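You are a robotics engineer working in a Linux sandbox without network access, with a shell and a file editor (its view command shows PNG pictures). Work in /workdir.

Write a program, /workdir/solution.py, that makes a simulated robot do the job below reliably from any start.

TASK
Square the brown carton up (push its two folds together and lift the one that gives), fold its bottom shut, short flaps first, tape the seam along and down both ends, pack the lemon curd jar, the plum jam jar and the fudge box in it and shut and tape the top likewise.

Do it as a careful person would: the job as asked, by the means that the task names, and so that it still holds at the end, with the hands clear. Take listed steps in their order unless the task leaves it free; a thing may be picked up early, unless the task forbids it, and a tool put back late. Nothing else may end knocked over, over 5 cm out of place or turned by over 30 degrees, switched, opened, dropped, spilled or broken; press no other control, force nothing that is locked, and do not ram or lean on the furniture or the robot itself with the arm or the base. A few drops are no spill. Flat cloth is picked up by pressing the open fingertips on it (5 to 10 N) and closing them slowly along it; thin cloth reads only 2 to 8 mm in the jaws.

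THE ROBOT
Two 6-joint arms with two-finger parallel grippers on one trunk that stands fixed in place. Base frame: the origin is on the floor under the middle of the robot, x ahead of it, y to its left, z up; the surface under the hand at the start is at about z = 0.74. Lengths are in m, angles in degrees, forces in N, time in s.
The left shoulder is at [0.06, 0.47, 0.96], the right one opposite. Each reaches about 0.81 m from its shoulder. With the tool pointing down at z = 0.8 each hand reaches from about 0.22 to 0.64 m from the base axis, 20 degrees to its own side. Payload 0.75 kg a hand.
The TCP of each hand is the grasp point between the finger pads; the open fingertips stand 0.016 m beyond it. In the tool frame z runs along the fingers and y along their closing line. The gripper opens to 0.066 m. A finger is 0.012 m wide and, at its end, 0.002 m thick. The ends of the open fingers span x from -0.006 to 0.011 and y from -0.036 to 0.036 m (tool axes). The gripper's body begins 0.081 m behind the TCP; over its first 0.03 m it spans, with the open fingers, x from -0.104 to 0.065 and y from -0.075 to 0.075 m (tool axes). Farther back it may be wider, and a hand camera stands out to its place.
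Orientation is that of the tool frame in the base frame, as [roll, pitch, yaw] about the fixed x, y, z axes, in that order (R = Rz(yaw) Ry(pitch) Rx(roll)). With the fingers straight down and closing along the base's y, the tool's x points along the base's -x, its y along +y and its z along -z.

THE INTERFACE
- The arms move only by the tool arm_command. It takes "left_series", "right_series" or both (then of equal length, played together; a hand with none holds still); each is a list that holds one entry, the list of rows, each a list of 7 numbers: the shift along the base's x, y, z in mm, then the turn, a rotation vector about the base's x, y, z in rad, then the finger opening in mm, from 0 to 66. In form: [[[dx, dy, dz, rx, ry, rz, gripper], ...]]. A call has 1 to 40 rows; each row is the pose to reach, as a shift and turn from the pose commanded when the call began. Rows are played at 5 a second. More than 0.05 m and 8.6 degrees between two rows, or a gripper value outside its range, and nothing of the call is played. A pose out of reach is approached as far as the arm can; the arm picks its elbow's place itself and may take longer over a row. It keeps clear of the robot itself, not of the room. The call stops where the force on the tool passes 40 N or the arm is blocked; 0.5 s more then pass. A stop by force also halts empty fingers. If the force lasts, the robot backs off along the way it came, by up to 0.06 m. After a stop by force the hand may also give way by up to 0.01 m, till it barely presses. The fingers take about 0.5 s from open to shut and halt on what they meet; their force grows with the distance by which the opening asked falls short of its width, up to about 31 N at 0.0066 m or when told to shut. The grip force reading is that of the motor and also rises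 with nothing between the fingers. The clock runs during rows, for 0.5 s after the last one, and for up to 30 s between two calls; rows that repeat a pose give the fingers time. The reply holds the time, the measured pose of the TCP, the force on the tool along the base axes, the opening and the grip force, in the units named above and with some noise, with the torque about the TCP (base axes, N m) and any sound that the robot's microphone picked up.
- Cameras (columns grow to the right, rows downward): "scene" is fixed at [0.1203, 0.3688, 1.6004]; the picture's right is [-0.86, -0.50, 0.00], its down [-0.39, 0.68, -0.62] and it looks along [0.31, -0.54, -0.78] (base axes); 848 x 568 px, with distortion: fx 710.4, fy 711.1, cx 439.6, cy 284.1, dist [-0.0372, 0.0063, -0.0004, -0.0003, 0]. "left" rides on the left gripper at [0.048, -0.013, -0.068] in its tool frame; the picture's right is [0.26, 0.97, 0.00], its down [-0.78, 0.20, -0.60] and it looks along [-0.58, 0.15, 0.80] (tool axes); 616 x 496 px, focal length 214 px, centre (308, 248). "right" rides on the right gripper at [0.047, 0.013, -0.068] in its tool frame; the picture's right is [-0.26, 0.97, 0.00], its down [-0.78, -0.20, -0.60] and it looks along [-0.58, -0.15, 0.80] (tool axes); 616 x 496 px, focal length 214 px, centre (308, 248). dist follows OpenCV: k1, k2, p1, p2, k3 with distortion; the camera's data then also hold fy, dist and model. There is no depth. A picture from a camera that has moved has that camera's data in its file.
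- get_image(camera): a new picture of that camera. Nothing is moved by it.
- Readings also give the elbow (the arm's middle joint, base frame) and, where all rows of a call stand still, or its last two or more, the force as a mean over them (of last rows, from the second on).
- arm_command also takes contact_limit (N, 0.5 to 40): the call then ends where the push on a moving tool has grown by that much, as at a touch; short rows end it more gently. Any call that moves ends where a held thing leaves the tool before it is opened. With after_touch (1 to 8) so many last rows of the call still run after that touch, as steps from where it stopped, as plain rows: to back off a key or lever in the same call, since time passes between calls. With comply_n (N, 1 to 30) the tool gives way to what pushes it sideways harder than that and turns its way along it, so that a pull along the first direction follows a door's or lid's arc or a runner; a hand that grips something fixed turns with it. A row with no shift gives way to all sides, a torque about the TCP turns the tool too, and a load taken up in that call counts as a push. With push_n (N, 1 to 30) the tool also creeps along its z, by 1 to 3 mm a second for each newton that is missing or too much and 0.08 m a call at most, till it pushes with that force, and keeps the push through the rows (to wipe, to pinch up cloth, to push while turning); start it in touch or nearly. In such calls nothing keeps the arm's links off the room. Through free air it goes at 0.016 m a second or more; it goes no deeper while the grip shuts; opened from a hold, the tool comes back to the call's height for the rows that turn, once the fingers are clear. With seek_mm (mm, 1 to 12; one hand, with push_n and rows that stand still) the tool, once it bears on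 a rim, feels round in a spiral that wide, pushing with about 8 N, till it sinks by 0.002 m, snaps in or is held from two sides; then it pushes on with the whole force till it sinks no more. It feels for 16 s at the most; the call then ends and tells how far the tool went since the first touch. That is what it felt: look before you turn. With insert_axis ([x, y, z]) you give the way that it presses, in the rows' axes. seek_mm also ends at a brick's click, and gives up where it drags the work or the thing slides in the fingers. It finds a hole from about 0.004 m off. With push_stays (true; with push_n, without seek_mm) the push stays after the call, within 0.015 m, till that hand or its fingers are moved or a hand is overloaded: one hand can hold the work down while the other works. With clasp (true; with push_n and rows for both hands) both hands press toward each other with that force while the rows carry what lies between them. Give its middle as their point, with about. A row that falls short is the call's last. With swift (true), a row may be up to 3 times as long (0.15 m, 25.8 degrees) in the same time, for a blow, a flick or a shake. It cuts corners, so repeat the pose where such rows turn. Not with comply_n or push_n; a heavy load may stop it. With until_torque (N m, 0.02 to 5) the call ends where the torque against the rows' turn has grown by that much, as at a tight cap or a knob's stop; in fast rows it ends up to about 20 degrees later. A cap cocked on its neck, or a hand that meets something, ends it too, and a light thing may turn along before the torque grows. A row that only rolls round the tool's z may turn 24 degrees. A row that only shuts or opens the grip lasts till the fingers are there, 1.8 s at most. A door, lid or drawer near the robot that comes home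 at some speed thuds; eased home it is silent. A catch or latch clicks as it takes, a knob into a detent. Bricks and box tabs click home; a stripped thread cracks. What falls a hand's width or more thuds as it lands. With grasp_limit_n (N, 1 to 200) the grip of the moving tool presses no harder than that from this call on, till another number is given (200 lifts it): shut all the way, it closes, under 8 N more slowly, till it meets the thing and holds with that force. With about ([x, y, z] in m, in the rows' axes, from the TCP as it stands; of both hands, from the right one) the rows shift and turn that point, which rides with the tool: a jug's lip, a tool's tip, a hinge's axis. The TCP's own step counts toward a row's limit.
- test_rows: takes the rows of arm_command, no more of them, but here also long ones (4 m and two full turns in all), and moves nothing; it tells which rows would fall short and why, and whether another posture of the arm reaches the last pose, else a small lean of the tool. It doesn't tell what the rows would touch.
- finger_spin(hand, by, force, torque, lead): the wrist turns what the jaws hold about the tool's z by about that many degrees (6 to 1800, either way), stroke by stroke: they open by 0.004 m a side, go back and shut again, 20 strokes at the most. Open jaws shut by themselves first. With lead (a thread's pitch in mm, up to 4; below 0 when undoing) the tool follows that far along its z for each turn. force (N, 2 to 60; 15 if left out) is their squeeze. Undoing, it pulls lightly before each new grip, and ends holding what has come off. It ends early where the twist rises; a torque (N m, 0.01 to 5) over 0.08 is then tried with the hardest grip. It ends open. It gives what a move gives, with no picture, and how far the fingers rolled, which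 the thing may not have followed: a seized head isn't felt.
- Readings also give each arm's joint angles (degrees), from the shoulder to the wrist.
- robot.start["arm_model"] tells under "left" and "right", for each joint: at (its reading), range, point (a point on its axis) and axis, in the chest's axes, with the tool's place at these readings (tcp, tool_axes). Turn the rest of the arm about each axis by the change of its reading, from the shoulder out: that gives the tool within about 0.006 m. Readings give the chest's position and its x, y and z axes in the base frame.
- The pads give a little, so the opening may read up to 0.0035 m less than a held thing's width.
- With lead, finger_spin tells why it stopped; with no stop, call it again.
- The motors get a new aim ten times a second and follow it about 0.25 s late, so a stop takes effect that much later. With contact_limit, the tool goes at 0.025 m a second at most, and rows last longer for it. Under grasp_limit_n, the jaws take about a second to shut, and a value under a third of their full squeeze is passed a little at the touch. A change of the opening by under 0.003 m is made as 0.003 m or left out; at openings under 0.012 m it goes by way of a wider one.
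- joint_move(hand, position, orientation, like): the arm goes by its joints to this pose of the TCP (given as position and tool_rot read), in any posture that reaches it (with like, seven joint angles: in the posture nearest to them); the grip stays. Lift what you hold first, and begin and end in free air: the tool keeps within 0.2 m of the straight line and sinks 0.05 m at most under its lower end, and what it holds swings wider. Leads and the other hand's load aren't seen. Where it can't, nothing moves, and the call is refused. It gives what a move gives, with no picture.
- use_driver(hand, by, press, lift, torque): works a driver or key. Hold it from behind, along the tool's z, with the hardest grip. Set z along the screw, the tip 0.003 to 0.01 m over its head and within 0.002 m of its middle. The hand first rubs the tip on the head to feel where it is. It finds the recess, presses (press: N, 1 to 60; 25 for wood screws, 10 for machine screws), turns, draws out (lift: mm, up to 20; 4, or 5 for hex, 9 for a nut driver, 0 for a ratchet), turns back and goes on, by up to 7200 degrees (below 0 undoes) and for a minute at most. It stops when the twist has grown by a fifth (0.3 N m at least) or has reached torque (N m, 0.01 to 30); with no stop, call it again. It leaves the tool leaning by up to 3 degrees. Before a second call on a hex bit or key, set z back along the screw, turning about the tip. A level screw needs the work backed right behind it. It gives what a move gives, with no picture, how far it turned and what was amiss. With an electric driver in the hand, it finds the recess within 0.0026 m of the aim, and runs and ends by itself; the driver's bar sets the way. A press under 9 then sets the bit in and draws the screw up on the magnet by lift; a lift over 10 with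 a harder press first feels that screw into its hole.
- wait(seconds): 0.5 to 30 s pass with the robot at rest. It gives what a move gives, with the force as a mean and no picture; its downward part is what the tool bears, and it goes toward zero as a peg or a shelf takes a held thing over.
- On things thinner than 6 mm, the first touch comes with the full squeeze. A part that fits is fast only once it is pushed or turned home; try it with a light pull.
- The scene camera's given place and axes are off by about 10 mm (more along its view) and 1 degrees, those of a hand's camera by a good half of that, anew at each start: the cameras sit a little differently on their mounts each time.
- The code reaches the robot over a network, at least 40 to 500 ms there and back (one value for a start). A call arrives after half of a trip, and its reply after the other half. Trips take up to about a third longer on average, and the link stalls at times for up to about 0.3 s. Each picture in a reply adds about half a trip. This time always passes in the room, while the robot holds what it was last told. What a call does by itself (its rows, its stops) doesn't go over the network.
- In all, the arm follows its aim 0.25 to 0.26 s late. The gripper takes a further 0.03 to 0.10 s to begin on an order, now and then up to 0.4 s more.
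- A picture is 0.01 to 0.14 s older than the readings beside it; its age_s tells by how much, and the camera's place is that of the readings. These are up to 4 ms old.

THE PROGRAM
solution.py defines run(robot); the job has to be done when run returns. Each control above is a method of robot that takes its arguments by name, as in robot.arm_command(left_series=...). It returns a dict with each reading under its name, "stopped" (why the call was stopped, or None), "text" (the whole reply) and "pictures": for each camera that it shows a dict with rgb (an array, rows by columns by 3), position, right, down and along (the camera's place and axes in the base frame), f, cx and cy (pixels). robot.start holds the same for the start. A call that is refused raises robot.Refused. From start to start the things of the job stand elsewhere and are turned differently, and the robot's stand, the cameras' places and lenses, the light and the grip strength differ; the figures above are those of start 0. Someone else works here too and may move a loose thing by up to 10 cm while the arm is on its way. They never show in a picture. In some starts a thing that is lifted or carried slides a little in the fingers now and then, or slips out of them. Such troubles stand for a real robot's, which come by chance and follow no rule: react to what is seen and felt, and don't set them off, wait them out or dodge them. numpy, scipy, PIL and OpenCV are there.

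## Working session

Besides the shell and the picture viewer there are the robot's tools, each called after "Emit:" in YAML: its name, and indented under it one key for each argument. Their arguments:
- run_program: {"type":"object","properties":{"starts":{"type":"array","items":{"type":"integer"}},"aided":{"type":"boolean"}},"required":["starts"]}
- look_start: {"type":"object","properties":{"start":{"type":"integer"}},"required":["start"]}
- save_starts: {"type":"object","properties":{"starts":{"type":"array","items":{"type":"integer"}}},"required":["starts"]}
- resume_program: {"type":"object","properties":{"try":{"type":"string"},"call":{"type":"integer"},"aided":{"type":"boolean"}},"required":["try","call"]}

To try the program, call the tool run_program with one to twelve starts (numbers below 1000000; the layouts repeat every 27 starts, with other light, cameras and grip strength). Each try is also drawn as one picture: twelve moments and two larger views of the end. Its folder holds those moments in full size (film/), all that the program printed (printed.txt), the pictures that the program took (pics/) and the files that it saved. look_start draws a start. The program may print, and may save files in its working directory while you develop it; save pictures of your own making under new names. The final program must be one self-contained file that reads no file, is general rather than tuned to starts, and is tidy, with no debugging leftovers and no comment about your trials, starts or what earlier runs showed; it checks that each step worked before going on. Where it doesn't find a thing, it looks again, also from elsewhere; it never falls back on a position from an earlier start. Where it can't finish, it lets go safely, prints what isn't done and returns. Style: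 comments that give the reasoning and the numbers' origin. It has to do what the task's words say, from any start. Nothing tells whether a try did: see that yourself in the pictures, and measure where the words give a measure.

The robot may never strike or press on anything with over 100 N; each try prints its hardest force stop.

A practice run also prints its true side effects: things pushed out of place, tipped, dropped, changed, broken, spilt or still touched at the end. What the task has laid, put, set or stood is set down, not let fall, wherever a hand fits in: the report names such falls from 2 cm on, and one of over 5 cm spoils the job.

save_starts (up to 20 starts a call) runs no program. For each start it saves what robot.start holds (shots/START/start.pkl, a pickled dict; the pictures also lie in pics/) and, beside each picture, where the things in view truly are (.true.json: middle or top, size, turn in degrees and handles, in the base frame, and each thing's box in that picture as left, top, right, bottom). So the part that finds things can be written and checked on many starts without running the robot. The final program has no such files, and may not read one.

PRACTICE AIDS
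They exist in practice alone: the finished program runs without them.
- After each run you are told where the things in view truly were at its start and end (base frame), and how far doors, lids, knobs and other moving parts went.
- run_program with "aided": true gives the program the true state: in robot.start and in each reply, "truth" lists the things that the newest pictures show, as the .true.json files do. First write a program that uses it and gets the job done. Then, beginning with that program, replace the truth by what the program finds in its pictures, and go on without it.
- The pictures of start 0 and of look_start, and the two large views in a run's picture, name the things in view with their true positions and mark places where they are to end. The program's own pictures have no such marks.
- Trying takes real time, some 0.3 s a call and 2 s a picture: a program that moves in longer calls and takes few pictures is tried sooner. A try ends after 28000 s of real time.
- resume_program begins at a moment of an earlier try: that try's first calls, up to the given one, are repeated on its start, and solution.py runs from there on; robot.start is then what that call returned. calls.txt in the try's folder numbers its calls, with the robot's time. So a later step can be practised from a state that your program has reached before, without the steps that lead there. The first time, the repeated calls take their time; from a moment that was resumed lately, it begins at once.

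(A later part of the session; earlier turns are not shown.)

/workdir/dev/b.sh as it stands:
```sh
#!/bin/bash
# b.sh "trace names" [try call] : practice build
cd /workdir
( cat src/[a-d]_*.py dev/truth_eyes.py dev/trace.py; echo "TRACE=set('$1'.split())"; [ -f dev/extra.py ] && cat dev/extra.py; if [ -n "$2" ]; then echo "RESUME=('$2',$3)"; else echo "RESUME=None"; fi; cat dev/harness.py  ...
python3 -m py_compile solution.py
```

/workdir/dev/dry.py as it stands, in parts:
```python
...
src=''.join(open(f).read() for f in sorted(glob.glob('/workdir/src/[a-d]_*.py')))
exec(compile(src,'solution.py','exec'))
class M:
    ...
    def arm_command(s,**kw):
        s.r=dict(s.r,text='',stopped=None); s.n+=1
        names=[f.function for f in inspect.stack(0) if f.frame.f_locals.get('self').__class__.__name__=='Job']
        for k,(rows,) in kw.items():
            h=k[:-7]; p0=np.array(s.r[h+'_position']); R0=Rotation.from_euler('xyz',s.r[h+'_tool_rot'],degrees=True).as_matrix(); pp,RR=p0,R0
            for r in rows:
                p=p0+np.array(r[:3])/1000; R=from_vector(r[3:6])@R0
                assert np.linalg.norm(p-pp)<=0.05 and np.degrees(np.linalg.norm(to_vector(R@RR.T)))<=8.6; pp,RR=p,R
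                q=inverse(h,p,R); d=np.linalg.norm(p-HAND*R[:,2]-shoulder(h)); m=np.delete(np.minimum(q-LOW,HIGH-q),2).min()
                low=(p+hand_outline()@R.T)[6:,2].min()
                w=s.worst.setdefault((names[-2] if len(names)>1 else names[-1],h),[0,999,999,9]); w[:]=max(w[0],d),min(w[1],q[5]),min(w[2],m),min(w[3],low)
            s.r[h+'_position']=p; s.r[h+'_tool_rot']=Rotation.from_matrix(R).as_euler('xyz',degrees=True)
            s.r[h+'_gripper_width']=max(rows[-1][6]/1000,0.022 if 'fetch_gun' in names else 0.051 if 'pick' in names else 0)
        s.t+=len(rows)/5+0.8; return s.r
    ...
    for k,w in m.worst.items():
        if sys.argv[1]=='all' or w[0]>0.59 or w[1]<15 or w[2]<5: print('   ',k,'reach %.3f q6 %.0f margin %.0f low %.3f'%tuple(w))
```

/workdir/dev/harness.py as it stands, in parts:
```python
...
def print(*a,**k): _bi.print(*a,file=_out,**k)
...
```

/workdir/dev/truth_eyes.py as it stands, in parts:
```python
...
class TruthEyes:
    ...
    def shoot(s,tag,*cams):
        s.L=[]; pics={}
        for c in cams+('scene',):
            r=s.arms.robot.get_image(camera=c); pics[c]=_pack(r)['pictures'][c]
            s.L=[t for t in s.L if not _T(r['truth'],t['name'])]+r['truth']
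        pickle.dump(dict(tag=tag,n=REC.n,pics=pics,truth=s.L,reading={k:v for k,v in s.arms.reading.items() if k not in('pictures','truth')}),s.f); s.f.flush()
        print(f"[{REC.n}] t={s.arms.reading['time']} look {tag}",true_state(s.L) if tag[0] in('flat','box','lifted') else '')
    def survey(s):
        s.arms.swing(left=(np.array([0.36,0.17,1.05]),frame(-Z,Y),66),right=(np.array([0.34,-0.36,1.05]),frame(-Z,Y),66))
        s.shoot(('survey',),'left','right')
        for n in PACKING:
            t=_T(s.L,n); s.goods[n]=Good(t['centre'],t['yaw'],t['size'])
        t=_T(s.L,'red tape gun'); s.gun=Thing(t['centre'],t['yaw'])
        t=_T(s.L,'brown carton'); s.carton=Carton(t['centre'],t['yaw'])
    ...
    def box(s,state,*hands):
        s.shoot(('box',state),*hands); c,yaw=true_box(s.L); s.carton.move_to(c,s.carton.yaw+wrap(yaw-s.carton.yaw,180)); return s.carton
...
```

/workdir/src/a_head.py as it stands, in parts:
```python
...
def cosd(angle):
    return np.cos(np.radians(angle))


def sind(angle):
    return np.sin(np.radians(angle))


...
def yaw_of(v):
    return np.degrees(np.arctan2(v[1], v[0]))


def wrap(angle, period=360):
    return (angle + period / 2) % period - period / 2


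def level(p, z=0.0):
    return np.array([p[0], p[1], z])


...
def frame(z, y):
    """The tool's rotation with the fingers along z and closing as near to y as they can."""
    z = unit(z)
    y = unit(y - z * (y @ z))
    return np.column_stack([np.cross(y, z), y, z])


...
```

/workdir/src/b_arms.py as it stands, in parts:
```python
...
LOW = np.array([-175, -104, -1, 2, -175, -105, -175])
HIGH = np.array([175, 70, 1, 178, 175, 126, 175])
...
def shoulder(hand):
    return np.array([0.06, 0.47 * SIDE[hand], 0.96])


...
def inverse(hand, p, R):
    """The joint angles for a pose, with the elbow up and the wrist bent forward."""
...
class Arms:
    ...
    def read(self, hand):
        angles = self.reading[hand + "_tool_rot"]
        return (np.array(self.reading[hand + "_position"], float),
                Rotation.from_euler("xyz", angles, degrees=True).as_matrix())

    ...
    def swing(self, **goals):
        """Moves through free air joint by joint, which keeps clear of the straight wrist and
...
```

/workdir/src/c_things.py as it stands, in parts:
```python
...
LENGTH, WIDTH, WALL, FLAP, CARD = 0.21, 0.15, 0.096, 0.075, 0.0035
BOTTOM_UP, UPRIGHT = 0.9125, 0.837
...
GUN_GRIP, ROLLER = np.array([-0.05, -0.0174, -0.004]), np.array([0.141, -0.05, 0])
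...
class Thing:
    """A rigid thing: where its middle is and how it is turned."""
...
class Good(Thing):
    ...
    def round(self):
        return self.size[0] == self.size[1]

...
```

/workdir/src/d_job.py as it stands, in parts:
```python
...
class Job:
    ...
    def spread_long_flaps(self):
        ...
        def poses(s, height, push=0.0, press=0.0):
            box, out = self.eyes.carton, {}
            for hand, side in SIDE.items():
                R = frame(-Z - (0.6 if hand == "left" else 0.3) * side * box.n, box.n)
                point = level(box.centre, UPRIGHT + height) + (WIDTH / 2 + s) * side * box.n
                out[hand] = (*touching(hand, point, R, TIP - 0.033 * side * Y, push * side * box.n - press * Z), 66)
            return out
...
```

```bash
cd /workdir; sed -i "s/(names\[-2\] if len(names)>1 else names\[-1\],h)/((['survey']*2+names)[-2] if len(names)>1 else (['survey']+names)[-1],h)/" dev/dry.py; python3 dev/dry.py all 11; cat shots/11/pics/000_scene.true.json | head -c 3000
```

```text
11 TROUBLE the left hand cannot reach [ 0.44 -0.02  0.97] ['<module>', 'work', 'spread_long_flaps', 'poses', 'touching', 'loaded', 'inverse']
11 calls 162 time 394
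    ('work', 'left') reach 0.514 q6 84 margin 34 low 1.022
    ('work', 'right') reach 0.516 q6 87 margin 32 low 1.065
    ('clear_goods', 'left') reach 0.566 q6 6 margin 13 low 0.775
    ('clear_goods', 'right') reach 0.575 q6 6 margin 12 low 0.764
    ('slide_flat', 'right') reach 0.498 q6 26 margin -4 low 0.758
    ('square_up', 'left') reach 0.435 q6 32 margin 27 low 0.722
    ('square_up', 'right') reach 0.479 q6 36 margin 14 low 0.722
    ('stand_bottom_up', 'left') reach 0.448 q6 42 margin 34 low 0.800
    ('stand_bottom_up', 'right') reach 0.423 q6 61 margin 16 low 0.765
    ('crease_bottom', 'left') reach 0.556 q6 53 margin 28 low 0.868
    ('crease_bottom', 'right') reach 0.449 q6 47 margin 27 low 0.873
    ('turn_to_work_place', 'left') reach 0.528 q6 58 margin 49 low 1.008
    ('turn_to_work_place', 'right') reach 0.537 q6 70 margin 36 low 0.938
    ('shut_bottom', 'left') reach 0.548 q6 51 margin 16 low 0.799
    ('shut_bottom', 'right') reach 0.496 q6 17 margin 41 low 0.863
    ('fetch_gun', 'right') reach 0.406 q6 6 margin 10 low 0.757
    ('tape', 'left') reach 0.549 q6 62 margin 16 low 0.799
    ('tape', 'right') reach 0.516 q6 37 margin 16 low 0.899
    ('return_gun', 'right') reach 0.399 q6 11 margin 13 low 0.720
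    ('stand_upright', 'left') reach 0.570 q6 65 margin 2 low 0.745
    ('stand_upright', 'right') reach 0.285 q6 14 margin -0 low 0.746
{"time_s": 0.0, "things": [{"name": "brown carton", "centre": [0.494, -0.057, 0.742], "size": [0.21, 0.096, 0.004], "yaw": -88.0, "tilt": 0, "foot_top_z": [0.74, 0.743]}, {"name": "lemon curd jar", "centre": [0.336, 0.157, 0.772], "size": [0.053, 0.053, 0.064], "yaw": 67.0, "tilt": 0, "foot_top_z": [0.74, 0.804], "box": [321, 265, 353, 310]}, {"name": "brown carton inside", "top": [0.452, -0.058, 0.818], "size": [0.198, 0.138], "yaw": -88.0}, {"name": "plum jam jar", "centre": [0.69, 0.217, 0.772], "size": [0.053, 0.053, 0.064], "yaw": 40.0, "tilt": 0, "foot_top_z": [0.74, 0.804], "box": [503, 231, 532, 272]}, {"name": "fudge box", "centre": [0.558, 0.223, 0.757], "size": [0.09, 0.05, 0.035], "yaw": 90.0, "tilt": 0, "foot_top_z": [0.74, 0.775], "box": [434, 243, 468, 284]}, {"name": "brown carton left bottom flap", "centre": [0.411, -0.029, 0.748], "handles": [[0.382, -0.054, 0.749]], "moves": "turns", "axis": [0.03, -1.0, 0.03], "pivot": [0.449, -0.028, 0.748], "now": 0.0, "shut_open": [90.0, 0.0], "box": [364, 329, 424, 389]}, {"name": "brown carton front bottom flap", "centre": [0.408, -0.06, 0.742], "handles": [[0.377, -0.027, 0.742]], "moves": "turns", "axis": [-0.03, 1.0, 0.0], "pivot": [0.446, -0.058, 0.742], "now": 0.0, "shut_open": [90.0, 0.0], "box": [362, 337, 422, 421]}, {"name": "brown carton back bottom flap", "centre": [0.413, -0.209, 0.751], "handles": [[0.384, -0.244, 0.751]], "moves": "turns", "axis": [0.03, -1.0, 0.0], "pivot": [0.451, -0.208, 0.751], "now": 0.0, "shut_open": [90.0, 0.0], "box": [375, 384, 452, 494]}, {"name": "brown carton left wall", "centre": [0.493, -0.027, 0.748], "moves": "turns", "axis": [-1.0,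 -0.03, 0.0], "pivot": [0.496, -0.102, 0.749], "now": 2.0, "shut_open": [90.0, 0.0], "box": [406, 322, 480, 382]}, {"name": "brown carton right bottom flap", "centre": [0.418, -0.239, 0.744], "handles": [[0.387, -0.216, 0.744]], "moves": "turns", "axis": [-0.03, 1.0, -0.03], "pivot": [0.456, -0.238, 0.744], "now": -0.0, "shut_open": [90.0, 0.0], "box": [400, 484, 453, 495]}, {"name": "brown carton back wall", "centre": [0.499, -0.207, 0.751], "moves": "turns", "axis": [-1.0, -0.03, 0.0], "pivot": [0.503, -0.311, 0.749], "now": 178.0, "shut_open": [90.0, 0.0], "box": [422, 374, 523, 486]}, {"name": "brown carton left top flap", "centre": [0.576, -0.024, 0.748], "handles": [[0.606, -0.023, 0.748]], "moves": "turns", "axis": [-0.03, 1.0, -0.03], "pivot": [0.538, -0.025, 0.748], "now": 0.0, "shut_open": [90.0, 0.0], "box": [458, 317, 525, 374]}, {"name": "brown carton right wall", "centre": [0.5, -0.237, 0.744], "moves": "turns", "axis": [-1.0, -0.03, 0.0], "pivot": [0.498, -0.162, 0.743], "now": 2.0, "shut_open": [90.0, 0.0], "box": [456, 475, 520, 487]}, {"name": "brown carton front top flap", "centre": [0.581, -0.054, 0.742], "handles": [[0.61, -0.053, 0.742]], "moves": "turns", "axis": [0.03, -1.0, 0.0], "pivot": [0.543, -0.055, 0.742], "now": 0.0, "shut_open": [90.0, 0.0], "box": [482, 318, 526, 375]}, {"name": "b
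```

View /workdir/shots/11/pics/000_scene.png

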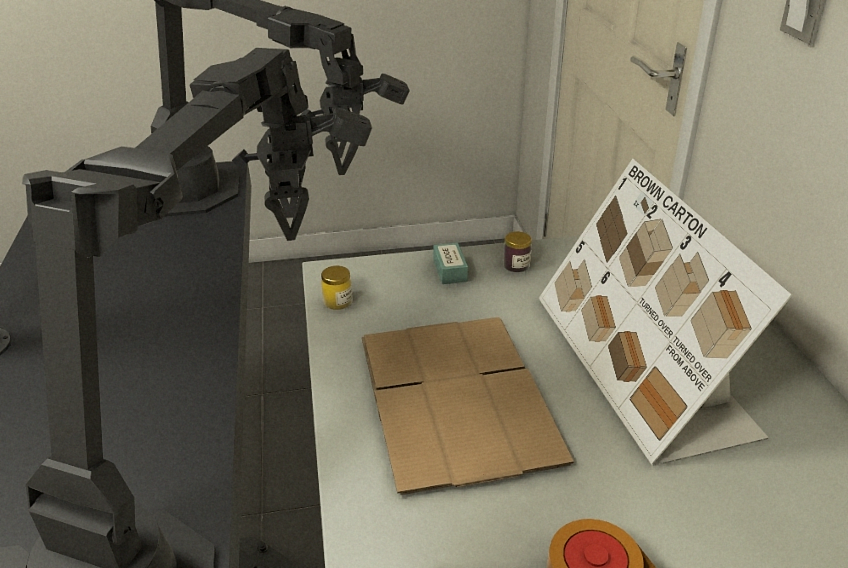

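```bash
cd /workdir; python3 - <<'E'
s=open('dev/dry.py').read()
s=s.replace("""        for k,(rows,) in kw.items():""","""        lines=[(f.function,f.lineno) for f in inspect.stack(0) if f.frame.f_locals.get('self').__class__.__name__=='Job']
        for k,(rows,) in kw.items():
            bad=None""")
s=s.replace("""                w=s.worst""","""                if d>0.588 or q[5]<18 or m<6: bad=f'reach {d:.3f} q {np.round(q).astype(int)} p {np.round(p,2)}' if bad is None or (d-0.588)*1000+max(0,18-q[5])+max(0,6-m)>bv else bad; bv=max(bv if 'bv' in dir() and bad else -99,(d-0.588)*1000+max(0,18-q[5])+max(0,6-m)) if 0 else (d-0.588)*1000+max(0,18-q[5])+max(0,6-m)
                w=s.worst""")
s=s.replace("""            s.r[h+'_position']=p;""","""            if bad: print('  !',h,lines[:2],SRC[lines[0][1]-1].strip()[:60] if lines else '',bad)
            s.r[h+'_position']=p;""")
s=s.replace("exec(compile","SRC=src.split('\\n'); exec(compile")
s=s.replace("""                if d>0.588 or q[5]<18 or m<6: bad=f'reach {d:.3f} q {np.round(q).astype(int)} p {np.round(p,2)}' if bad is None or (d-0.588)*1000+max(0,18-q[5])+max(0,6-m)>bv else bad; bv=max(bv if 'bv' in dir() and bad else -99,(d-0.588)*1000+max(0,18-q[5])+max(0,6-m)) if 0 else (d-0.588)*1000+max(0,18-q[5])+max(0,6-m)
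""","""                v=max(0,d-0.588)*1000+max(0,18-q[5])+max(0,6-m)
                if v>bv: bv=v; bad=f'reach {d:.3f} q {np.round(q).astype(int)} p {np.round(p,2)}'
""").replace("            bad=None","            bad=None; bv=0")
s=s.replace("if sys.argv[1]=='all' or w[0]>0.59 or w[1]<15 or w[2]<5:","if sys.argv[1]=='all':")
open('dev/dry.py','w').write(s)
s=open('src/d_job.py').read()
s=s.replace("""                R = frame(-Z - (0.6 if hand == "left" else 0.3) * side * box.n, box.n)
                point = level(box.centre, UPRIGHT + height) + (WIDTH / 2 + s) * side * box.n
""","""                R = frame(-Z + (0.45 * box.u - 0.55 * box.n if hand == "left" else 0.3 * box.n), box.n)
                point = level(box.centre, UPRIGHT + height) + (WIDTH / 2 + s) * side * box.n - 0.02 * box.u
""")
open('src/d_job.py','w').write(s)
E
python3 dev/dry.py all 11
```

```text
  ! right [('move_good', 436), ('clear_goods', 461)] arms.swing(**{hand: raised(goal, 0.1)}) reach 0.366 q [-49  14   0 117 -30  11  36] p [ 0.36 -0.85  0.89]
  ! right [('put', 420), ('move_good', 437)] arms.go(0.12, **{hand: raised(pose, 0.02)}) reach 0.357 q [ -49   22    0  119 -100    6  106] p [ 0.36 -0.85  0.83]
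  ! right [('put', 422), ('move_good', 437)] arms.shift(0.04, **{hand: -0.026 * Z}) reach 0.357 q [ -49   26    0  119 -134    8  141] p [ 0.36 -0.85  0.8 ]
  ! right [('put', 423), ('move_good', 437)] arms.grip(hand, 66) reach 0.358 q [ -49   30    0  119 -147   10  153] p [ 0.36 -0.85  0.78]
  ! right [('put', 424), ('move_good', 437)] arms.shift(0.12, **{hand: 0.1 * Z}) reach 0.359 q [-49  20   0 119 -75   6  82] p [ 0.36 -0.85  0.84]
  ! right [('pick', 399), ('move_good', 428)] arms.swing(**{hand: (*raised(pose, 0.1), 66)}) reach 0.376 q [-44  16   0 115 -32  12  38] p [ 0.4  -0.83  0.88]
  ! left [('move_good', 436), ('clear_goods', 461)] arms.swing(**{hand: raised(goal, 0.1)}) reach 0.341 q [ 57  10   0 123 -39  10  46] p [0.33 0.1  0.89]
  ! left [('put', 420), ('move_good', 437)] arms.go(0.12, **{hand: raised(pose, 0.02)}) reach 0.333 q [ 57  16   0 125 -90   6  97] p [0.33 0.1  0.85]
  ! left [('put', 422), ('move_good', 437)] arms.shift(0.04, **{hand: -0.026 * Z}) reach 0.331 q [  57   24    0  125 -143   10  151] p [0.33 0.1  0.8 ]
  ! left [('put', 423), ('move_good', 437)] arms.grip(hand, 66) reach 0.332 q [  57   27    0  125 -152   13  160] p [0.33 0.1  0.78]
  ! left [('put', 424), ('move_good', 437)] arms.shift(0.12, **{hand: 0.1 * Z}) reach 0.333 q [  57   17    0  125 -100    6  108] p [0.33 0.1  0.84]
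  ! left [('make_way', 477), ('clear_goods', 460)] self.arms.swing(**{other: REST[other]}) reach 0.340 q [ 53   8   0 123 -40  14  47] p [0.35 0.13 0.89]
  ! right [('put', 422), ('move_good', 437)] arms.shift(0.04, **{hand: -0.026 * Z}) reach 0.336 q [-41  21   0 124  -7  15  12] p [ 0.36 -0.74  0.79]
  ! right [('put', 423), ('move_good', 437)] arms.grip(hand, 66) reach 0.336 q [-41  21   0 124  -7  15  12] p [ 0.36 -0.74  0.79]
  ! right [('slide_flat', 495), ('work', 927)] arms.swing(right=(*touching("right", start + 0.12 * Z, R, PA reach 0.498 q [ 38  31   0  81   1  48 179] p [ 0.5  -0.13  0.89]
  ! right [('slide_flat', 498), ('work', 927)] arms.go(0.12, right=touching("right", start + 0.015 * Z, R,  reach 0.493 q [ 38  33   0  82   1  45 179] p [ 0.5  -0.13  0.87]
  ! right [('slide_flat', 499), ('work', 927)] arms.go(0.05, right=touching("right", start, R, PAD_EDGE, -7 reach 0.484 q [ 38  42   0  85   1  34 178] p [ 0.49 -0.13  0.77]
  ! right [('slide_flat', 501), ('work', 927)] arms.go(0.08, 20, right=[touching("right", start + f * (goal reach 0.475 q [  39   43    0   88    0   31 -179] p [ 0.48 -0.13  0.75]
  ! right [('shut_long_flaps', 708), ('shut_bottom', 736)] arms.go(0.08, right=[self.straddling(top, along, *step) for  reach 0.320 q [ 43   7   0 128  57  17  17] p [ 0.34 -0.14  0.88]
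  ! right [('fetch_gun', 825), ('work', 934)] arms.go(0.1, right=raised(pose(), 0.045)) reach 0.304 q [-13  17   0 131  53   7 115] p [ 0.45 -0.54  0.8 ]
  ! right [('fetch_gun', 827), ('work', 934)] arms.settle(right=raised(pose(), 0.04)) reach 0.304 q [-13  18   0 131  60   7 109] p [ 0.45 -0.54  0.79]
  ! right [('fetch_gun', 828), ('work', 934)] arms.shift(0.08, right=-0.04 * Z) reach 0.304 q [-13  21   0 131  81   6  88] p [ 0.45 -0.54  0.78]
  ! right [('fetch_gun', 830), ('work', 934)] arms.grip("right", 0) reach 0.305 q [-13  26   0 131 123   7  46] p [ 0.45 -0.54  0.75]
  ! right [('fetch_gun', 833), ('work', 934)] arms.go(0.12, right=[raised(pose(), 0.06), raised(pose(), 0. reach 0.304 q [-13  22   0 131  93   6  76] p [ 0.45 -0.54  0.77]
  ! right [('return_gun', 842), ('work', 936)] arms.go(0.12, right=raised(pose, 0.03)) reach 0.269 q [-15  -4   0 139  95  11  75] p [ 0.45 -0.54  0.92]
  ! right [('return_gun', 846), ('work', 936)] arms.shift(0.12, right=0.16 * Z) reach 0.265 q [-15  -2   0 139 108  12  61] p [ 0.45 -0.54  0.9 ]
  ! right [('turn_over', 583), ('stand_upright', 618)] arms.swing(left=(*over["left"], 0), right=(*over["right"], o reach 0.263 q [-15  -2   0 140 105  14  63] p [ 0.45 -0.52  0.9 ]
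  ! left [('turn_over', 599), ('stand_upright', 618)] arms.go(0.1, **together(way)) reach 0.565 q [  40   65    0   54   63   65 -108] p [ 0.42 -0.03  0.78]
  ! right [('turn_over', 599), ('stand_upright', 618)] arms.go(0.1, **together(way)) reach 0.278 q [  31   31    0  137  140   46 -171] p [ 0.36 -0.18  0.78]
  ! left [('turn_over', 600), ('stand_upright', 618)] arms.go(0.04, **self.clasp(put[0] - 0.008 * Z, goal, half, c reach 0.568 q [  40   68    0   52   63   65 -110] p [ 0.42 -0.03  0.76]
  ! right [('turn_over', 600), ('stand_upright', 618)] arms.go(0.04, **self.clasp(put[0] - 0.008 * Z, goal, half, c reach 0.285 q [  31   36    0  135  142   49 -174] p [ 0.36 -0.18  0.76]
  ! left [('turn_over', 601), ('stand_upright', 618)] arms.go(0.05, **self.clasp(put[0] + 0.005 * Z, goal, half, c reach 0.567 q [  39   67    0   53   63   65 -110] p [ 0.42 -0.03  0.76]
  ! right [('turn_over', 601), ('stand_upright', 618)] arms.go(0.05, **self.clasp(put[0] + 0.005 * Z, goal, half, c reach 0.256 q [  26   33    0  141  139   50 -175] p [ 0.35 -0.21  0.77]
  ! right [('turn_over', 602), ('stand_upright', 618)] arms.go(0.15, **self.clasp(level(put[0], CLEAR), goal, half, reach 0.245 q [  26   26    0  144  135   47 -171] p [ 0.35 -0.22  0.79]
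  ! right [('pack', 803), ('work', 940)] arms.swing(right=(level(goal()[0], CLEAR + 0.03), goal()[1]) reach 0.588 q [ 49  40   0  39   0 101 -16] p [ 0.41 -0.07  1.01]
  ! right [('pack', 810), ('work', 940)] arms.go(0.1, right=[raised(goal(), 0.1), (level(goal()[0], C reach 0.588 q [ 49  40   0  39   0 101 -16] p [ 0.41 -0.07  1.01]
11 TROUBLE the right hand cannot reach [ 0.56 -0.18  0.98] ['<module>', 'work', 'shut_top', 'creasing', 'touching', 'loaded', 'inverse']
11 calls 204 time 494
    ('work', 'left') reach 0.514 q6 84 margin 34 low 1.022
    ('work', 'right') reach 0.516 q6 87 margin 32 low 1.065
    ('clear_goods', 'left') reach 0.566 q6 6 margin 13 low 0.775
    ('clear_goods', 'right') reach 0.575 q6 6 margin 12 low 0.764
    ('slide_flat', 'right') reach 0.498 q6 26 margin -4 low 0.758
    ('square_up', 'left') reach 0.435 q6 32 margin 27 low 0.722
    ('square_up', 'right') reach 0.479 q6 36 margin 14 low 0.722
    ('stand_bottom_up', 'left') reach 0.448 q6 42 margin 34 low 0.800
    ('stand_bottom_up', 'right') reach 0.423 q6 61 margin 16 low 0.765
    ('crease_bottom', 'left') reach 0.556 q6 53 margin 28 low 0.868
    ('crease_bottom', 'right') reach 0.449 q6 47 margin 27 low 0.873
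    ('turn_to_work_place', 'left') reach 0.528 q6 58 margin 49 low 1.008
    ('turn_to_work_place', 'right') reach 0.537 q6 70 margin 36 low 0.938
    ('shut_bottom', 'left') reach 0.548 q6 51 margin 16 low 0.799
    ('shut_bottom', 'right') reach 0.496 q6 17 margin 41 low 0.863
    ('fetch_gun', 'right') reach 0.406 q6 6 margin 10 low 0.757
    ('tape', 'left') reach 0.549 q6 62 margin 16 low 0.799
    ('tape', 'right') reach 0.516 q6 37 margin 16 low 0.899
    ('return_gun', 'right') reach 0.399 q6 11 margin 13 low 0.720
    ('stand_upright', 'left') reach 0.570 q6 65 margin 2 low 0.745
    ('stand_upright', 'right') reach 0.285 q6 14 margin -0 low 0.746
    ('spread_long_flaps', 'left') reach 0.565 q6 31 margin 27 low 0.783
    ('spread_long_flaps', 'right') reach 0.410 q6 24 margin 39 low 0.814
    ('pack', 'left') reach 0.499 q6 52 margin 42 low 0.971
    ('pack', 'right') reach 0.588 q6 45 margin 21 low 0.758
```

```bash
cd /workdir; grep -n "gun" dev/e5.py dev/e6.py dev/e7.py dev/e8.py dev/f1.py dev/g1.py dev/lib0.py | head -50; python3 - <<'E'
import pickle,numpy as np
L=[]
with open('runs/053_start11/rec.pkl','rb') as f:
    while True:
        try: L.append(pickle.load(f))
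        except EOFError: break
for i,(n,k,r) in enumerate(L):
    if 'right_position' in r and r['right_position'][1]<-0.45: print(i,n,r['right_position'],r['right_joint angles'],r['right_gripper_width'],r.get('stopped'))
E
```

```text
dev/e5.py:4:gun=Gun(); gun.R=rot([0,1,0],-54)@np.diag([1,-1,-1.]); gun.p=gun.R@[-GX,-GY,0]
dev/e5.py:5:def gunR(s,lean):
dev/e5.py:8:def gunpose(P,s,lean):
dev/e5.py:9:    G=gunR(s,lean); R=G@gun.R.T; return P-G@RG-R@gun.p,R
dev/e5.py:11:    r=b.last; p,R=b.pose('right'); g=gun_truth(b,R@gun.R)
dev/e5.py:12:    o=f"[{b.n}] {tag} t={r['time']} e={np.round((p-b.cmd['right'][0])*1000)} er={np.round(Rot.from_matrix(R@b.cmd['right'][1].T).as_rotvec(degrees=True))} F={np.round(r['right_wrist_force'])} M={r['right_moment']} w={r['right_gripper_width']*1000:.1f} Lz={r['left_position'][2]} LF={np.round(r['left_wrist_force'])} roller est {np.round((p+R@(gun.p+gun.R@RG))*1000)}"
dev/e5.py:14:        c,G=g; o+=f" true {np.round((c+G@RG)*1000)} slip {np.round(Rot.from_matrix((R@gun.R).T@G).as_rotvec(degrees=True))}"
dev/e5.py:15:        if cal: gun.R=R.T@G; gun.p=R.T@(c-p); o+=f' CAL {gun.p} {Rot.from_matrix(gun.R@np.diag([1,-1,-1.])).as_rotvec(degrees=True)}'
dev/e5.py:19:        if 'tape' in t['name'] and t['name']!='red tape gun': print('      ',t)
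dev/e5.py:21:    G=T(b.last,'red tape gun')
dev/e5.py:35:    A=gunpose(P+0.08*Z,s,20); print(ik('right',*A))
dev/e5.py:40:    b.go(left=L,right=gunpose(P+0.06*Z,s,10))
dev/e5.py:42:        b.go(right=gunpose(P+0.04*Z,s,lean),v=0.1); info(b,f'over {lean}')
dev/e5.py:43:        b.go(right=gunpose(P-0.015*Z,s,lean),v=0.05,hold=5); info(b,f'press {lean}')
dev/e5.py:45:        b.go(right=gunpose(P-0.015*Z+0.05*s*d,s,lean),v=0.05); info(b,f'along {lean}')
dev/e5.py:46:        b.go(right=gunpose(P+0.04*Z+0.05*s*d,s,lean),v=0.05); info(b,f'up {lean}')
dev/f1.py:24:    G=T(b.last,'red tape gun'); a=np.radians(G['yaw']); gx=np.array([np.cos(a),np.sin(a),0]); c=np.array(G['centre']); c[2]=0.765
dev/f1.py:25:    gun.home=c,gx
dev/f1.py:33:    P=c+x*u+z*Z; G=gunR(-u,lean); p,R=gunpose(P,-u,lean)
dev/f1.py:38:    r=b.last; p,R=b.pose('right'); g=gun_truth(b,R@gun.R); A=np.array([u,np.cross(Z,u),Z]); c2,u2,n2=box(b,c[2]); A2=np.array([u2,n2,Z])
dev/f1.py:39:    o=f"[{b.n}] {tag} est {np.round(A@(p+R@(gun.p+gun.R@RG)-c)*1000)} "
dev/f1.py:40:    if g: o+=f"true {np.round(A2@(g[0]+g[1]@RG-c2)*1000)} lean {np.degrees(np.arctan2(g[1][:,0]@u2,-g[1][2,0])):.0f} roll {np.degrees(np.arcsin(g[1][2,2])):.0f} yaw {np.degrees(np.arcsin(g[1][:,2]@u2)):.0f} slip {np.round(Rot.from_matrix((R@gun.R).T@g[1]).as_rotvec(degrees=True))}"
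dev/f1.py:61:    c,gx=gun.home; G=np.column_stack([gx,np.cross(Z,gx),Z]); R=G@gun.R.T; p=c+0.004*Z-R@gun.p
dev/f1.py:65:    b.go(right=(None,None,45),hold=2); b.go(right=(p+0.15*Z,R),v=0.1); b.pic('right'); b.take(b.r.wait(seconds=0.5)); print(thing(b,'red tape gun'),gun.home)
dev/lib0.py:140:def gun_truth(b,guess):
dev/lib0.py:141:    t=T(b.last,'red tape gun')
85 arm_command [0.4933, -0.4902, 0.8863] [0.3, 9.7, 0.0, 117.0, -13.4, 29.2, -156.2] 0.066 None
86 arm_command [0.4988, -0.4914, 0.8111] [0.1, 20.4, 0.0, 119.9, -25.6, 15.1, -143.8] 0.0499 None
87 arm_command [0.4965, -0.4922, 0.7657] [0.0, 27.4, 0.0, 120.7, -48.1, 8.7, -120.8] 0.0499 None
88 arm_command [0.4962, -0.4932, 0.7648] [-0.1, 27.5, 0.0, 120.8, -48.5, 8.5, -120.8] 0.0499 None
89 arm_command [0.4962, -0.4942, 0.7648] [-0.3, 27.5, 0.0, 120.7, -47.5, 8.5, -120.9] 0.022 None
91 arm_command [0.4978, -0.4928, 1.0472] [-0.1, 0.6, 0.0, 95.0, -7.3, 61.9, -165.2] 0.0218 None
93 wait [0.4981, -0.4926, 1.0481] [-0.1, 0.5, 0.0, 94.9, -7.2, 62.0, -165.3] 0.0218 None
94 arm_command [0.4982, -0.4926, 1.0485] [-0.1, 0.5, 0.0, 94.8, -7.2, 62.0, -165.3] 0.0218 None
132 arm_command [0.4901, -0.4865, 1.0152] [3.0, -8.5, 0.0, 119.4, -24.4, 28.1, -143.7] 0.0218 None
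133 arm_command [0.488, -0.4866, 0.7952] [2.8, 23.0, 0.0, 133.3, -150.1, 22.1, -14.5] 0.0218 None
134 arm_command [0.4869, -0.4867, 0.76] [2.8, 30.2, 0.0, 132.7, -156.6, 28.4, -7.9] 0.0218 None
135 arm_command [0.4884, -0.4872, 0.7603] [2.8, 30.3, 0.0, 132.4, -156.3, 28.4, -7.7] 0.0447 None
136 arm_command [0.488, -0.4878, 0.9071] [2.7, 3.0, 0.0, 130.0, -68.0, 11.8, -99.3] 0.0447 None
138 wait [0.4881, -0.4878, 0.9076] [2.7, 2.9, 0.0, 130.0, -67.5, 11.9, -99.3] 0.0447 None
139 arm_command [0.4918, -0.4881, 1.0262] [2.7, -8.7, 0.0, 117.1, -22.1, 30.9, -147.2] 0.0447 None
```

```bash
cd /workdir; cat > dev/base.py <<'E'
import sys,glob,pickle,json
exec(''.join(open(f).read() for f in sorted(glob.glob('/workdir/src/[a-d]_*.py'))))
np.set_printoptions(precision=3, suppress=True, linewidth=200)
def layout(K):
    D={}
    for c in ('scene','left','right'):
        for t in json.load(open(f'/workdir/shots/{K}/pics/000_{c}.true.json'))['things']: D[t['name']]=t
    return D
E
python3 - <<'E'
exec(open('/workdir/dev/base.py').read())
for K in range(27):
    D=layout(K); g=D.get('red tape gun')
    if not g: print(K,None); continue
    gun=Thing(g['centre'],g['yaw']); o=f"{K} {g['centre']} yaw {g['yaw']} rel {wrap(gun.yaw-yaw_of(gun.centre-shoulder('right'))):.0f} | "
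    for lean in (10,20,30,40,45):
        R=frame(-Z*cosd(lean)+gun.u*sind(lean),-gun.n); p=gun.centre+gun.axes@GUN_GRIP
        Q=np.array([inverse('right',p+h*Z,R) for h in (0,0.02,0.04)])
        o+=f"{lean}: q6 {Q[:,5].min():.0f} m {np.delete(np.minimum(Q-LOW,HIGH-Q),2,1).min():.0f}  "
    print(o)
E
```

```text
0 None
1 [0.464, -0.499, 0.769] yaw 31.0 rel 35 | 10: q6 29 m 45  20: q6 23 m 46  30: q6 25 m 46  40: q6 33 m 43  45: q6 38 m 41  
2 [0.479, -0.612, 0.769] yaw -5.0 rel 14 | 10: q6 27 m 19  20: q6 15 m 34  30: q6 12 m 46  40: q6 20 m 37  45: q6 27 m 32  
3 [0.468, -0.609, 0.769] yaw -2.0 rel 17 | 10: q6 27 m 24  20: q6 15 m 42  30: q6 14 m 46  40: q6 22 m 40  45: q6 29 m 38  
4 [0.422, -0.47, 0.769] yaw 20.0 rel 20 | 10: q6 20 m 33  20: q6 12 m 38  30: q6 17 m 33  40: q6 28 m 28  45: q6 36 m 26  
5 [0.46, -0.53, 0.769] yaw 28.0 rel 37 | 10: q6 29 m 45  20: q6 24 m 46  30: q6 26 m 45  40: q6 34 m 43  45: q6 39 m 41  
6 None
7 None
8 None
9 None
10 None
11 None
12 None
13 [0.478, -0.551, 0.769] yaw 15.0 rel 26 | 10: q6 28 m 37  20: q6 19 m 46  30: q6 19 m 45  40: q6 27 m 43  45: q6 33 m 41  
14 None
15 None
16 None
17 [0.453, -0.507, 0.769] yaw 19.0 rel 24 | 10: q6 24 m 37  20: q6 16 m 46  30: q6 19 m 41  40: q6 28 m 37  45: q6 34 m 35  
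18 None
19 None
20 None
21 None
22 None
23 None
24 [0.46, -0.494, 0.769] yaw 10.0 rel 13 | 10: q6 23 m 21  20: q6 11 m 40  30: q6 12 m 38  40: q6 23 m 32  45: q6 31 m 29  
25 [0.437, -0.631, 0.769] yaw 30.0 rel 53 | 10: q6 35 m 42  20: q6 34 m 42  30: q6 36 m 41  40: q6 43 m 38  45: q6 47 m 36  
26 [0.44, -0.506, 0.769] yaw 10.0 rel 15 | 10: q6 21 m 25  20: q6 11 m 41  30: q6 14 m 35  40: q6 25 m 30  45: q6 33 m 28  
```

```bash
cd /workdir; cat dev/mont.py dev/viz.py; python3 dev/mont.py v/a.png 2 1 shots/11/pics/000_left.png shots/11/pics/000_right.png shots/4/pics/000_left.png shots/4/pics/000_right.png; cat shots/11/pics/000_right.json
```

```text
import sys,cv2,numpy as np
def mont(files,out,cols=3,scale=1.0,crop=None,labels=None):
    ims=[]
    for i,f in enumerate(files):
        im=cv2.imread(f) if isinstance(f,str) else f
        if crop: im=im[crop[1]:crop[3],crop[0]:crop[2]]
        im=cv2.resize(im,None,fx=scale,fy=scale,interpolation=cv2.INTER_AREA if scale<1 else cv2.INTER_CUBIC)
        t=labels[i] if labels else (f[-24:] if isinstance(f,str) else str(i))
        cv2.putText(im,t,(4,16),0,0.5,(0,255,255),1)
        ims.append(im)
    h=max(i.shape[0] for i in ims);w=max(i.shape[1] for i in ims)
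    rows=(len(ims)+cols-1)//cols
    o=np.zeros((rows*h,cols*w,3),np.uint8)
    for i,im in enumerate(ims):
        o[i//cols*h:i//cols*h+im.shape[0],i%cols*w:i%cols*w+im.shape[1]]=im
    cv2.imwrite(out,o)
if __name__=='__main__':
    out=sys.argv[1];cols=int(sys.argv[2]);sc=float(sys.argv[3])
    mont(sys.argv[4:],out,cols,sc)
import json,cv2,numpy as np
def loadcam(f):
    d=json.load(open(f.replace('.png','.json')))
    d={k:(np.array(v,float) if isinstance(v,list) else v) for k,v in d.items()}
    d['rgb']=cv2.imread(f)[:,:,::-1].copy(); return d
def proj(c,P):
    P=np.atleast_2d(P)-c['position']; z=P@c['along']; x=P@c['right']/z; y=P@c['down']/z
    if 'dist' in c:
        k1,k2,p1,p2,k3=c['dist']; r=x*x+y*y; g=1+k1*r+k2*r*r+k3*r**3
        x,y=x*g+2*p1*x*y+p2*(r+2*x*x),y*g+p1*(r+2*y*y)+2*p2*x*y
    return np.stack([c['cx']+c['f']*x,c['cy']+c.get('fy',c['f'])*y],-1)
{"position": [0.2254, -0.0775, 1.1265], "right": [0.2513, 0.9677, -0.0148], "down": [0.7808, -0.1937, 0.5939], "along": [0.572, -0.1608, -0.8043], "f": 213.7, "cx": 308.0, "cy": 248.0, "age_s": 0.044}
```

View /workdir/v/a.png

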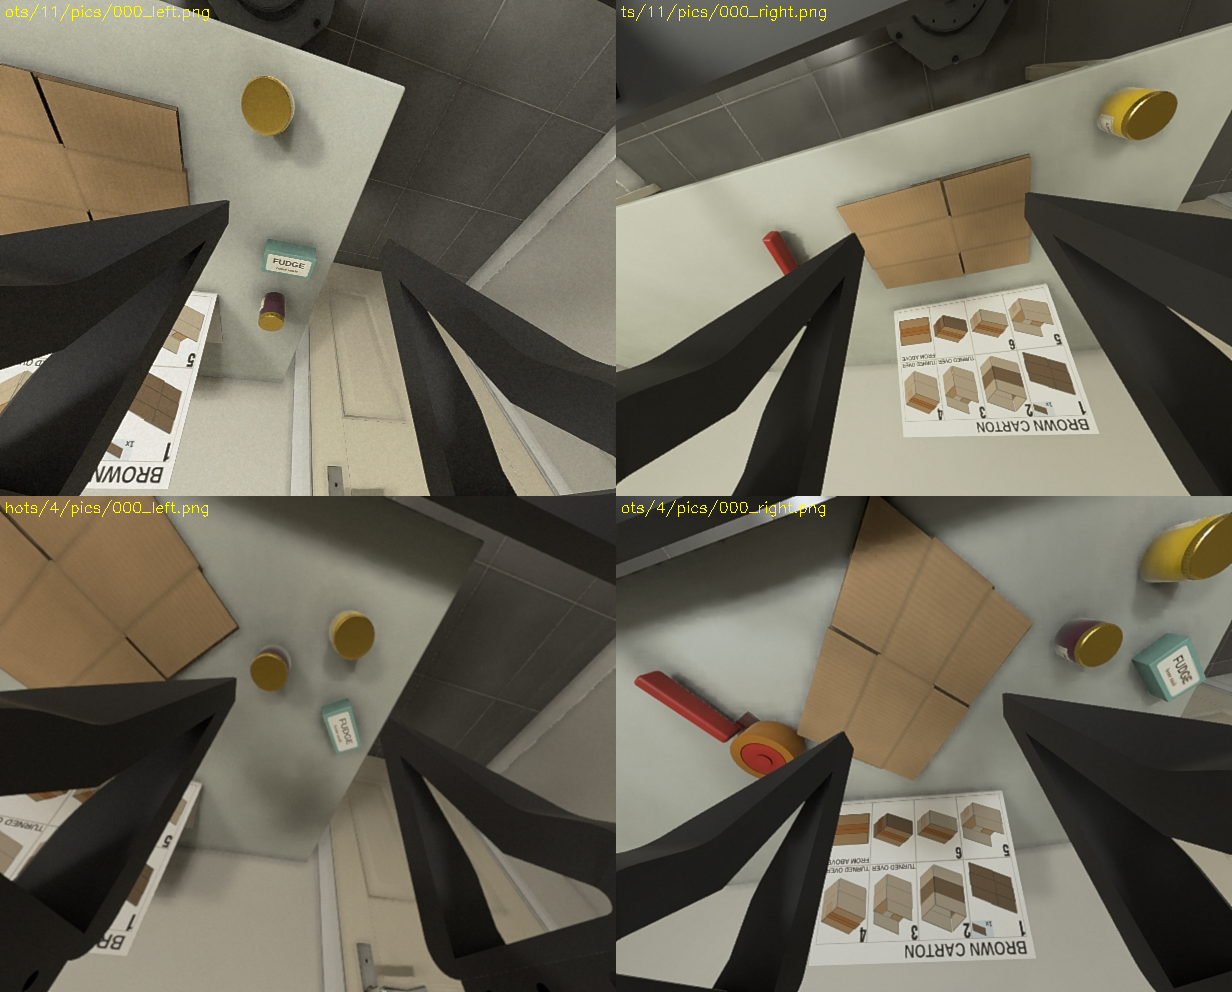

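```bash
cd /workdir; python3 - <<'E'
s=open('dev/truth_eyes.py').read()
s=s.replace("""s.arms.swing(left=(np.array([0.36,0.17,1.05]),frame(-Z,Y),66),right=(np.array([0.34,-0.36,1.05]),frame(-Z,Y),66))
        s.shoot(('survey',),'left','right')""","""s.arms.swing(left=(np.array([0.35,0.12,1.13]),frame(-Z+0.33*X,Y),66),right=(np.array([0.35,-0.38,1.13]),frame(-Z+0.33*X,Y),66))
        s.shoot(('survey',),'left','right')""")
open('dev/truth_eyes.py','w').write(s)
E
cat > dev/extra.py <<'E'
def _w(s):
    s.eyes.survey()
    for t in s.eyes.L:
        if 'size' in t and 'centre' in t: print(t['name'],t['centre'],t['yaw'],t['size'])
Job.work=_w
E
bash dev/b.sh ""
```

```text
(no output)
```

Emit:
run_program:
  starts: [0,1,2,3,4,5,6,7,8,9,10,11]
  aided: true

```text
start 0: the program ran to its end; ended at 3 s after 4 calls; force stops 0; side effects: none; picture: runs/054_start0/film.png
truly, at the start (base frame, m): brown carton middle [0.396, -0.131, 0.742], turned -110.0 degrees; lemon curd jar middle [0.314, 0.042, 0.772], turned 162.0 degrees; brown carton inside top [0.356, -0.117, 0.818], turned -110.0 degrees; plum jam jar middle [0.558, 0.129, 0.772], turned -64.0 degrees; fudge box middle [0.434, 0.211, 0.757], turned -163.0 degrees; brown carton left bottom flap middle [0.329, -0.075, 0.748], turned to 0.0 degrees (shut 90.0, open 0.0); brown carton left wall middle [0.406, -0.103, 0.748], turned to 2.0 degrees (shut 90.0, open 0.0); brown carton front bottom flap middle [0.315, -0.102, 0.742], turned to 0.0 degrees (shut 90.0, open 0.0); brown carton back bottom flap middle [0.264, -0.243, 0.751], turned to 0.0 degrees (shut 90.0, open 0.0); brown carton back wall middle [0.345, -0.272, 0.751], turned to 178.0 degrees (shut 90.0, open 0.0);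 brown carton left top flap middle [0.484, -0.131, 0.748], turned to 0.0 degrees (shut 90.0, open 0.0); brown carton front top flap middle [0.477, -0.16, 0.742], turned to 0.0 degrees (shut 90.0, open 0.0); brown carton back top flap middle [0.426, -0.301, 0.751], turned to 0.0 degrees (shut 90.0, open 0.0)
truly, at the end (base frame, m): brown carton middle [0.396, -0.131, 0.742], turned -110.0 degrees; lemon curd jar middle [0.314, 0.042, 0.772], turned 162.0 degrees; brown carton inside top [0.356, -0.117, 0.818], turned -110.0 degrees; plum jam jar middle [0.558, 0.129, 0.772], turned -64.0 degrees; fudge box middle [0.434, 0.211, 0.757], turned -163.0 degrees; brown carton back wall middle [0.345, -0.272, 0.751], turned to 178.0 degrees (shut 90.0, open 0.0); brown carton back top flap middle [0.426, -0.301, 0.751], turned to 0.0 degrees (shut 90.0, open 0.0); brown carton back bottom flap middle [0.264, -0.243, 0.751], turned to 0.0 degrees (shut 90.0, open 0.0); brown carton left bottom flap middle [0.329, -0.075, 0.748], turned to 0.0 degrees (shut 90.0, open 0.0); red tape gun middle [0.502, -0.51, 0.769], turned -12.0 degrees; brown carton left wall middle [0.406, -0.103, 0.748], turned to 2.0 degrees (shut 90.0, open 0.0); brown carton front bottom flap middle [0.315, -0.102, 0.742], turned to 0.0 degrees (shut 90.0, open 0.0)
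truly, parts that move: brown carton left bottom flap turns from 90 (shut) to 0 (open) degrees: 0 at the start, 0 to 0 on the way, 0 at the end; brown carton left wall turns from 90 (shut) to 0 (open) degrees: 2 at the start, 2 to 2 on the way, 2 at the end; brown carton front bottom flap turns from 90 (shut) to 0 (open) degrees: 0 at the start, 0 to 0 on the way, 0 at the end; brown carton back bottom flap turns from 90 (shut) to 0 (open) degrees: 0 at the start, 0 to 0 on the way, 0 at the end; brown carton back wall turns from 90 (shut) to 0 (open) degrees: 178 at the start, 178 to 178 on the way, 178 at the end; brown carton left top flap turns from 90 (shut) to 0 (open) degrees: 0 at the start, 0 to 0 on the way, 0 at the end; brown carton front top flap turns from 90 (shut) to 0 (open) degrees: 0 at the start, 0 to 0 on the way, 0 at the end; brown carton back top flap turns from 90 (shut) to 0 (open) degrees: 0 at the start, 0 to 0 on the way, 0 at the end

start 1: the program ran to its end; ended at 3 s after 4 calls; force stops 0; side effects: none; picture: runs/054_start1/film.png
truly, at the start (base frame, m): brown carton middle [0.43, -0.069, 0.742], turned -94.0 degrees; lemon curd jar middle [0.292, 0.128, 0.772], turned 56.0 degrees; brown carton inside top [0.388, -0.065, 0.818], turned -94.0 degrees; plum jam jar middle [0.575, 0.067, 0.772], turned -2.0 degrees; fudge box middle [0.52, 0.192, 0.757], turned 19.0 degrees; brown carton back bottom flap middle [0.333, -0.212, 0.751], turned to 0.0 degrees (shut 90.0, open 0.0); brown carton front bottom flap middle [0.344, -0.062, 0.742], turned to 0.0 degrees (shut 90.0, open 0.0); brown carton back wall middle [0.419, -0.218, 0.751], turned to 178.0 degrees (shut 90.0, open 0.0); brown carton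 left bottom flap middle [0.35, -0.032, 0.748], turned to 0.0 degrees (shut 90.0, open 0.0); brown carton left wall middle [0.432, -0.039, 0.748], turned to 2.0 degrees (shut 90.0, open 0.0); brown carton back top flap middle [0.505, -0.225, 0.751], turned to 0.0 degrees (shut 90.0, open 0.0); brown carton front top flap middle [0.516, -0.075, 0.742], turned to 0.0 degrees (shut 90.0, open 0.0); brown carton left top flap middle [0.515, -0.045, 0.748], turned to 0.0 degrees (shut 90.0, open 0.0); red tape gun middle [0.464, -0.499, 0.769], turned 31.0 degrees
truly, at the end (base frame, m): brown carton middle [0.43, -0.069, 0.742], turned -94.0 degrees; lemon curd jar middle [0.292, 0.128, 0.772], turned 56.0 degrees; brown carton inside top [0.388, -0.065, 0.818], turned -94.0 degrees; plum jam jar middle [0.575, 0.067, 0.772], turned -2.0 degrees; fudge box middle [0.52, 0.192, 0.757], turned 19.0 degrees; red tape gun middle [0.464, -0.499, 0.769], turned 31.0 degrees; brown carton left bottom flap middle [0.35, -0.032, 0.748], turned to 0.0 degrees (shut 90.0, open 0.0); brown carton back bottom flap middle [0.333, -0.212, 0.751], turned to 0.0 degrees (shut 90.0, open 0.0); brown carton back wall middle [0.419, -0.218, 0.751], turned to 178.0 degrees (shut 90.0, open 0.0); brown carton left wall middle [0.432, -0.039, 0.748], turned to 2.0 degrees (shut 90.0, open 0.0); brown carton front bottom flap middle [0.344, -0.062, 0.742], turned to 0.0 degrees (shut 90.0, open 0.0); brown carton back top flap middle [0.505, -0.225, 0.751], turned to 0.0 degrees (shut 90.0, open 0.0); brown carton left top flap middle [0.515, -0.045, 0.748], turned to 0.0 degrees (shut 90.0, open 0.0)
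truly, parts that move: brown carton back bottom flap turns from 90 (shut) to 0 (open) degrees: 0 at the start, 0 to 0 on the way, 0 at the end; brown carton front bottom flap turns from 90 (shut) to 0 (open) degrees: 0 at the start, 0 to 0 on the way, 0 at the end; brown carton back wall turns from 90 (shut) to 0 (open) degrees: 178 at the start, 178 to 178 on the way, 178 at the end; brown carton left bottom flap turns from 90 (shut) to 0 (open) degrees: 0 at the start, 0 to 0 on the way, 0 at the end; brown carton left wall turns from 90 (shut) to 0 (open) degrees: 2 at the start, 2 to 2 on the way, 2 at the end; brown carton back top flap turns from 90 (shut) to 0 (open) degrees: 0 at the start, 0 to 0 on the way, 0 at the end; brown carton front top flap turns from 90 (shut) to 0 (open) degrees: 0 at the start, 0 to 0 on the way, 0 at the end; brown carton left top flap turns from 90 (shut) to 0 (open) degrees: 0 at the start, 0 to 0 on the way, 0 at the end

start 2: the program ran to its end; ended at 3 s after 4 calls; force stops 0; side effects: none; picture: runs/054_start2/film.png
truly, at the start (base frame, m): brown carton middle [0.448, -0.247, 0.742], turned -100.0 degrees; lemon curd jar middle [0.333, 0.067, 0.772], turned -86.0 degrees; brown carton inside top [0.407, -0.24, 0.818], turned -100.0 degrees; plum jam jar middle [0.444, 0.003, 0.772], turned -6.0 degrees; fudge box middle [0.425, 0.104, 0.757], turned -56.0 degrees; brown carton back bottom flap middle [0.338, -0.38, 0.751], turned to 0.0 degrees (shut 90.0, open 0.0); brown carton back wall middle [0.423, -0.395, 0.751], turned to 178.0 degrees (shut 90.0, open 0.0); brown carton right bottom flap middle [0.336, -0.41, 0.744], turned to -0.0 degrees (shut 90.0, open 0.0); brown carton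 front bottom flap middle [0.363, -0.232, 0.742], turned to 0.0 degrees (shut 90.0, open 0.0); brown carton left bottom flap middle [0.372, -0.203, 0.748], turned to 0.0 degrees (shut 90.0, open 0.0); brown carton left wall middle [0.454, -0.217, 0.748], turned to 2.0 degrees (shut 90.0, open 0.0); brown carton back top flap middle [0.508, -0.41, 0.751], turned to 0.0 degrees (shut 90.0, open 0.0); brown carton front top flap middle [0.533, -0.262, 0.742], turned to 0.0 degrees (shut 90.0, open 0.0); brown carton left top flap middle [0.535, -0.232, 0.748], turned to 0.0 degrees (shut 90.0, open 0.0); red tape gun middle [0.479, -0.612, 0.769], turned -5.0 degrees
truly, at the end (base frame, m): brown carton middle [0.448, -0.247, 0.742], turned -100.0 degrees; lemon curd jar middle [0.333, 0.067, 0.772], turned -86.0 degrees; brown carton inside top [0.407, -0.24, 0.818], turned -100.0 degrees; plum jam jar middle [0.444, 0.003, 0.772], turned -6.0 degrees; fudge box middle [0.425, 0.104, 0.757], turned -56.0 degrees; brown carton back bottom flap middle [0.338, -0.38, 0.751], turned to 0.0 degrees (shut 90.0, open 0.0); brown carton back wall middle [0.423, -0.395, 0.751], turned to 178.0 degrees (shut 90.0, open 0.0); brown carton right bottom flap middle [0.336, -0.41, 0.744], turned to -0.0 degrees (shut 90.0, open 0.0); brown carton back top flap middle [0.508, -0.41, 0.751], turned to 0.0 degrees (shut 90.0, open 0.0); brown carton front bottom flap middle [0.363, -0.232, 0.742], turned to 0.0 degrees (shut 90.0, open 0.0); brown carton left bottom flap middle [0.372, -0.203, 0.748], turned to 0.0 degrees (shut 90.0, open 0.0); brown carton left wall middle [0.454, -0.217, 0.748], turned to 2.0 degrees (shut 90.0, open 0.0); brown carton front top flap middle [0.533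, -0.262, 0.742], turned to 0.0 degrees (shut 90.0, open 0.0); brown carton left top flap middle [0.535, -0.232, 0.748], turned to 0.0 degrees (shut 90.0, open 0.0)
truly, parts that move: brown carton back bottom flap turns from 90 (shut) to 0 (open) degrees: 0 at the start, 0 to 0 on the way, 0 at the end; brown carton back wall turns from 90 (shut) to 0 (open) degrees: 178 at the start, 178 to 178 on the way, 178 at the end; brown carton right bottom flap turns from 90 (shut) to 0 (open) degrees: -0 at the start, -0 to -0 on the way, -0 at the end; brown carton front bottom flap turns from 90 (shut) to 0 (open) degrees: 0 at the start, 0 to 0 on the way, 0 at the end; brown carton left bottom flap turns from 90 (shut) to 0 (open) degrees: 0 at the start, 0 to 0 on the way, 0 at the end; brown carton left wall turns from 90 (shut) to 0 (open) degrees: 2 at the start, 2 to 2 on the way, 2 at the end; brown carton back top flap turns from 90 (shut) to 0 (open) degrees: 0 at the start, 0 to 0 on the way, 0 at the end; brown carton front top flap turns from 90 (shut) to 0 (open) degrees: 0 at the start, 0 to 0 on the way, 0 at the end
Traceback (most recent call last):
  File "solution.py", line 1105, in run
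    try: _run(REC)
         ~~~~^^^^^
  File "solution.py", line 949, in run
    Job(robot).work()
    ~~~~~~~~~~~~~~~^^
  File "solution.py", line 1050, in _w
    s.eyes.survey()
    ~~~~~~~~~~~~~^^
  File "solution.py", line 995, in survey
    t=_T(s.L,'red tape gun'); s.gun=Thing(t['centre'],t['yaw'])
                                          ~^^^^^^^^^^
TypeError: 'NoneType' object is not subscriptable

start 3: the program ran to its end; ended at 2 s after 4 calls; force stops 0; side effects: none; picture: runs/054_start3/film.png
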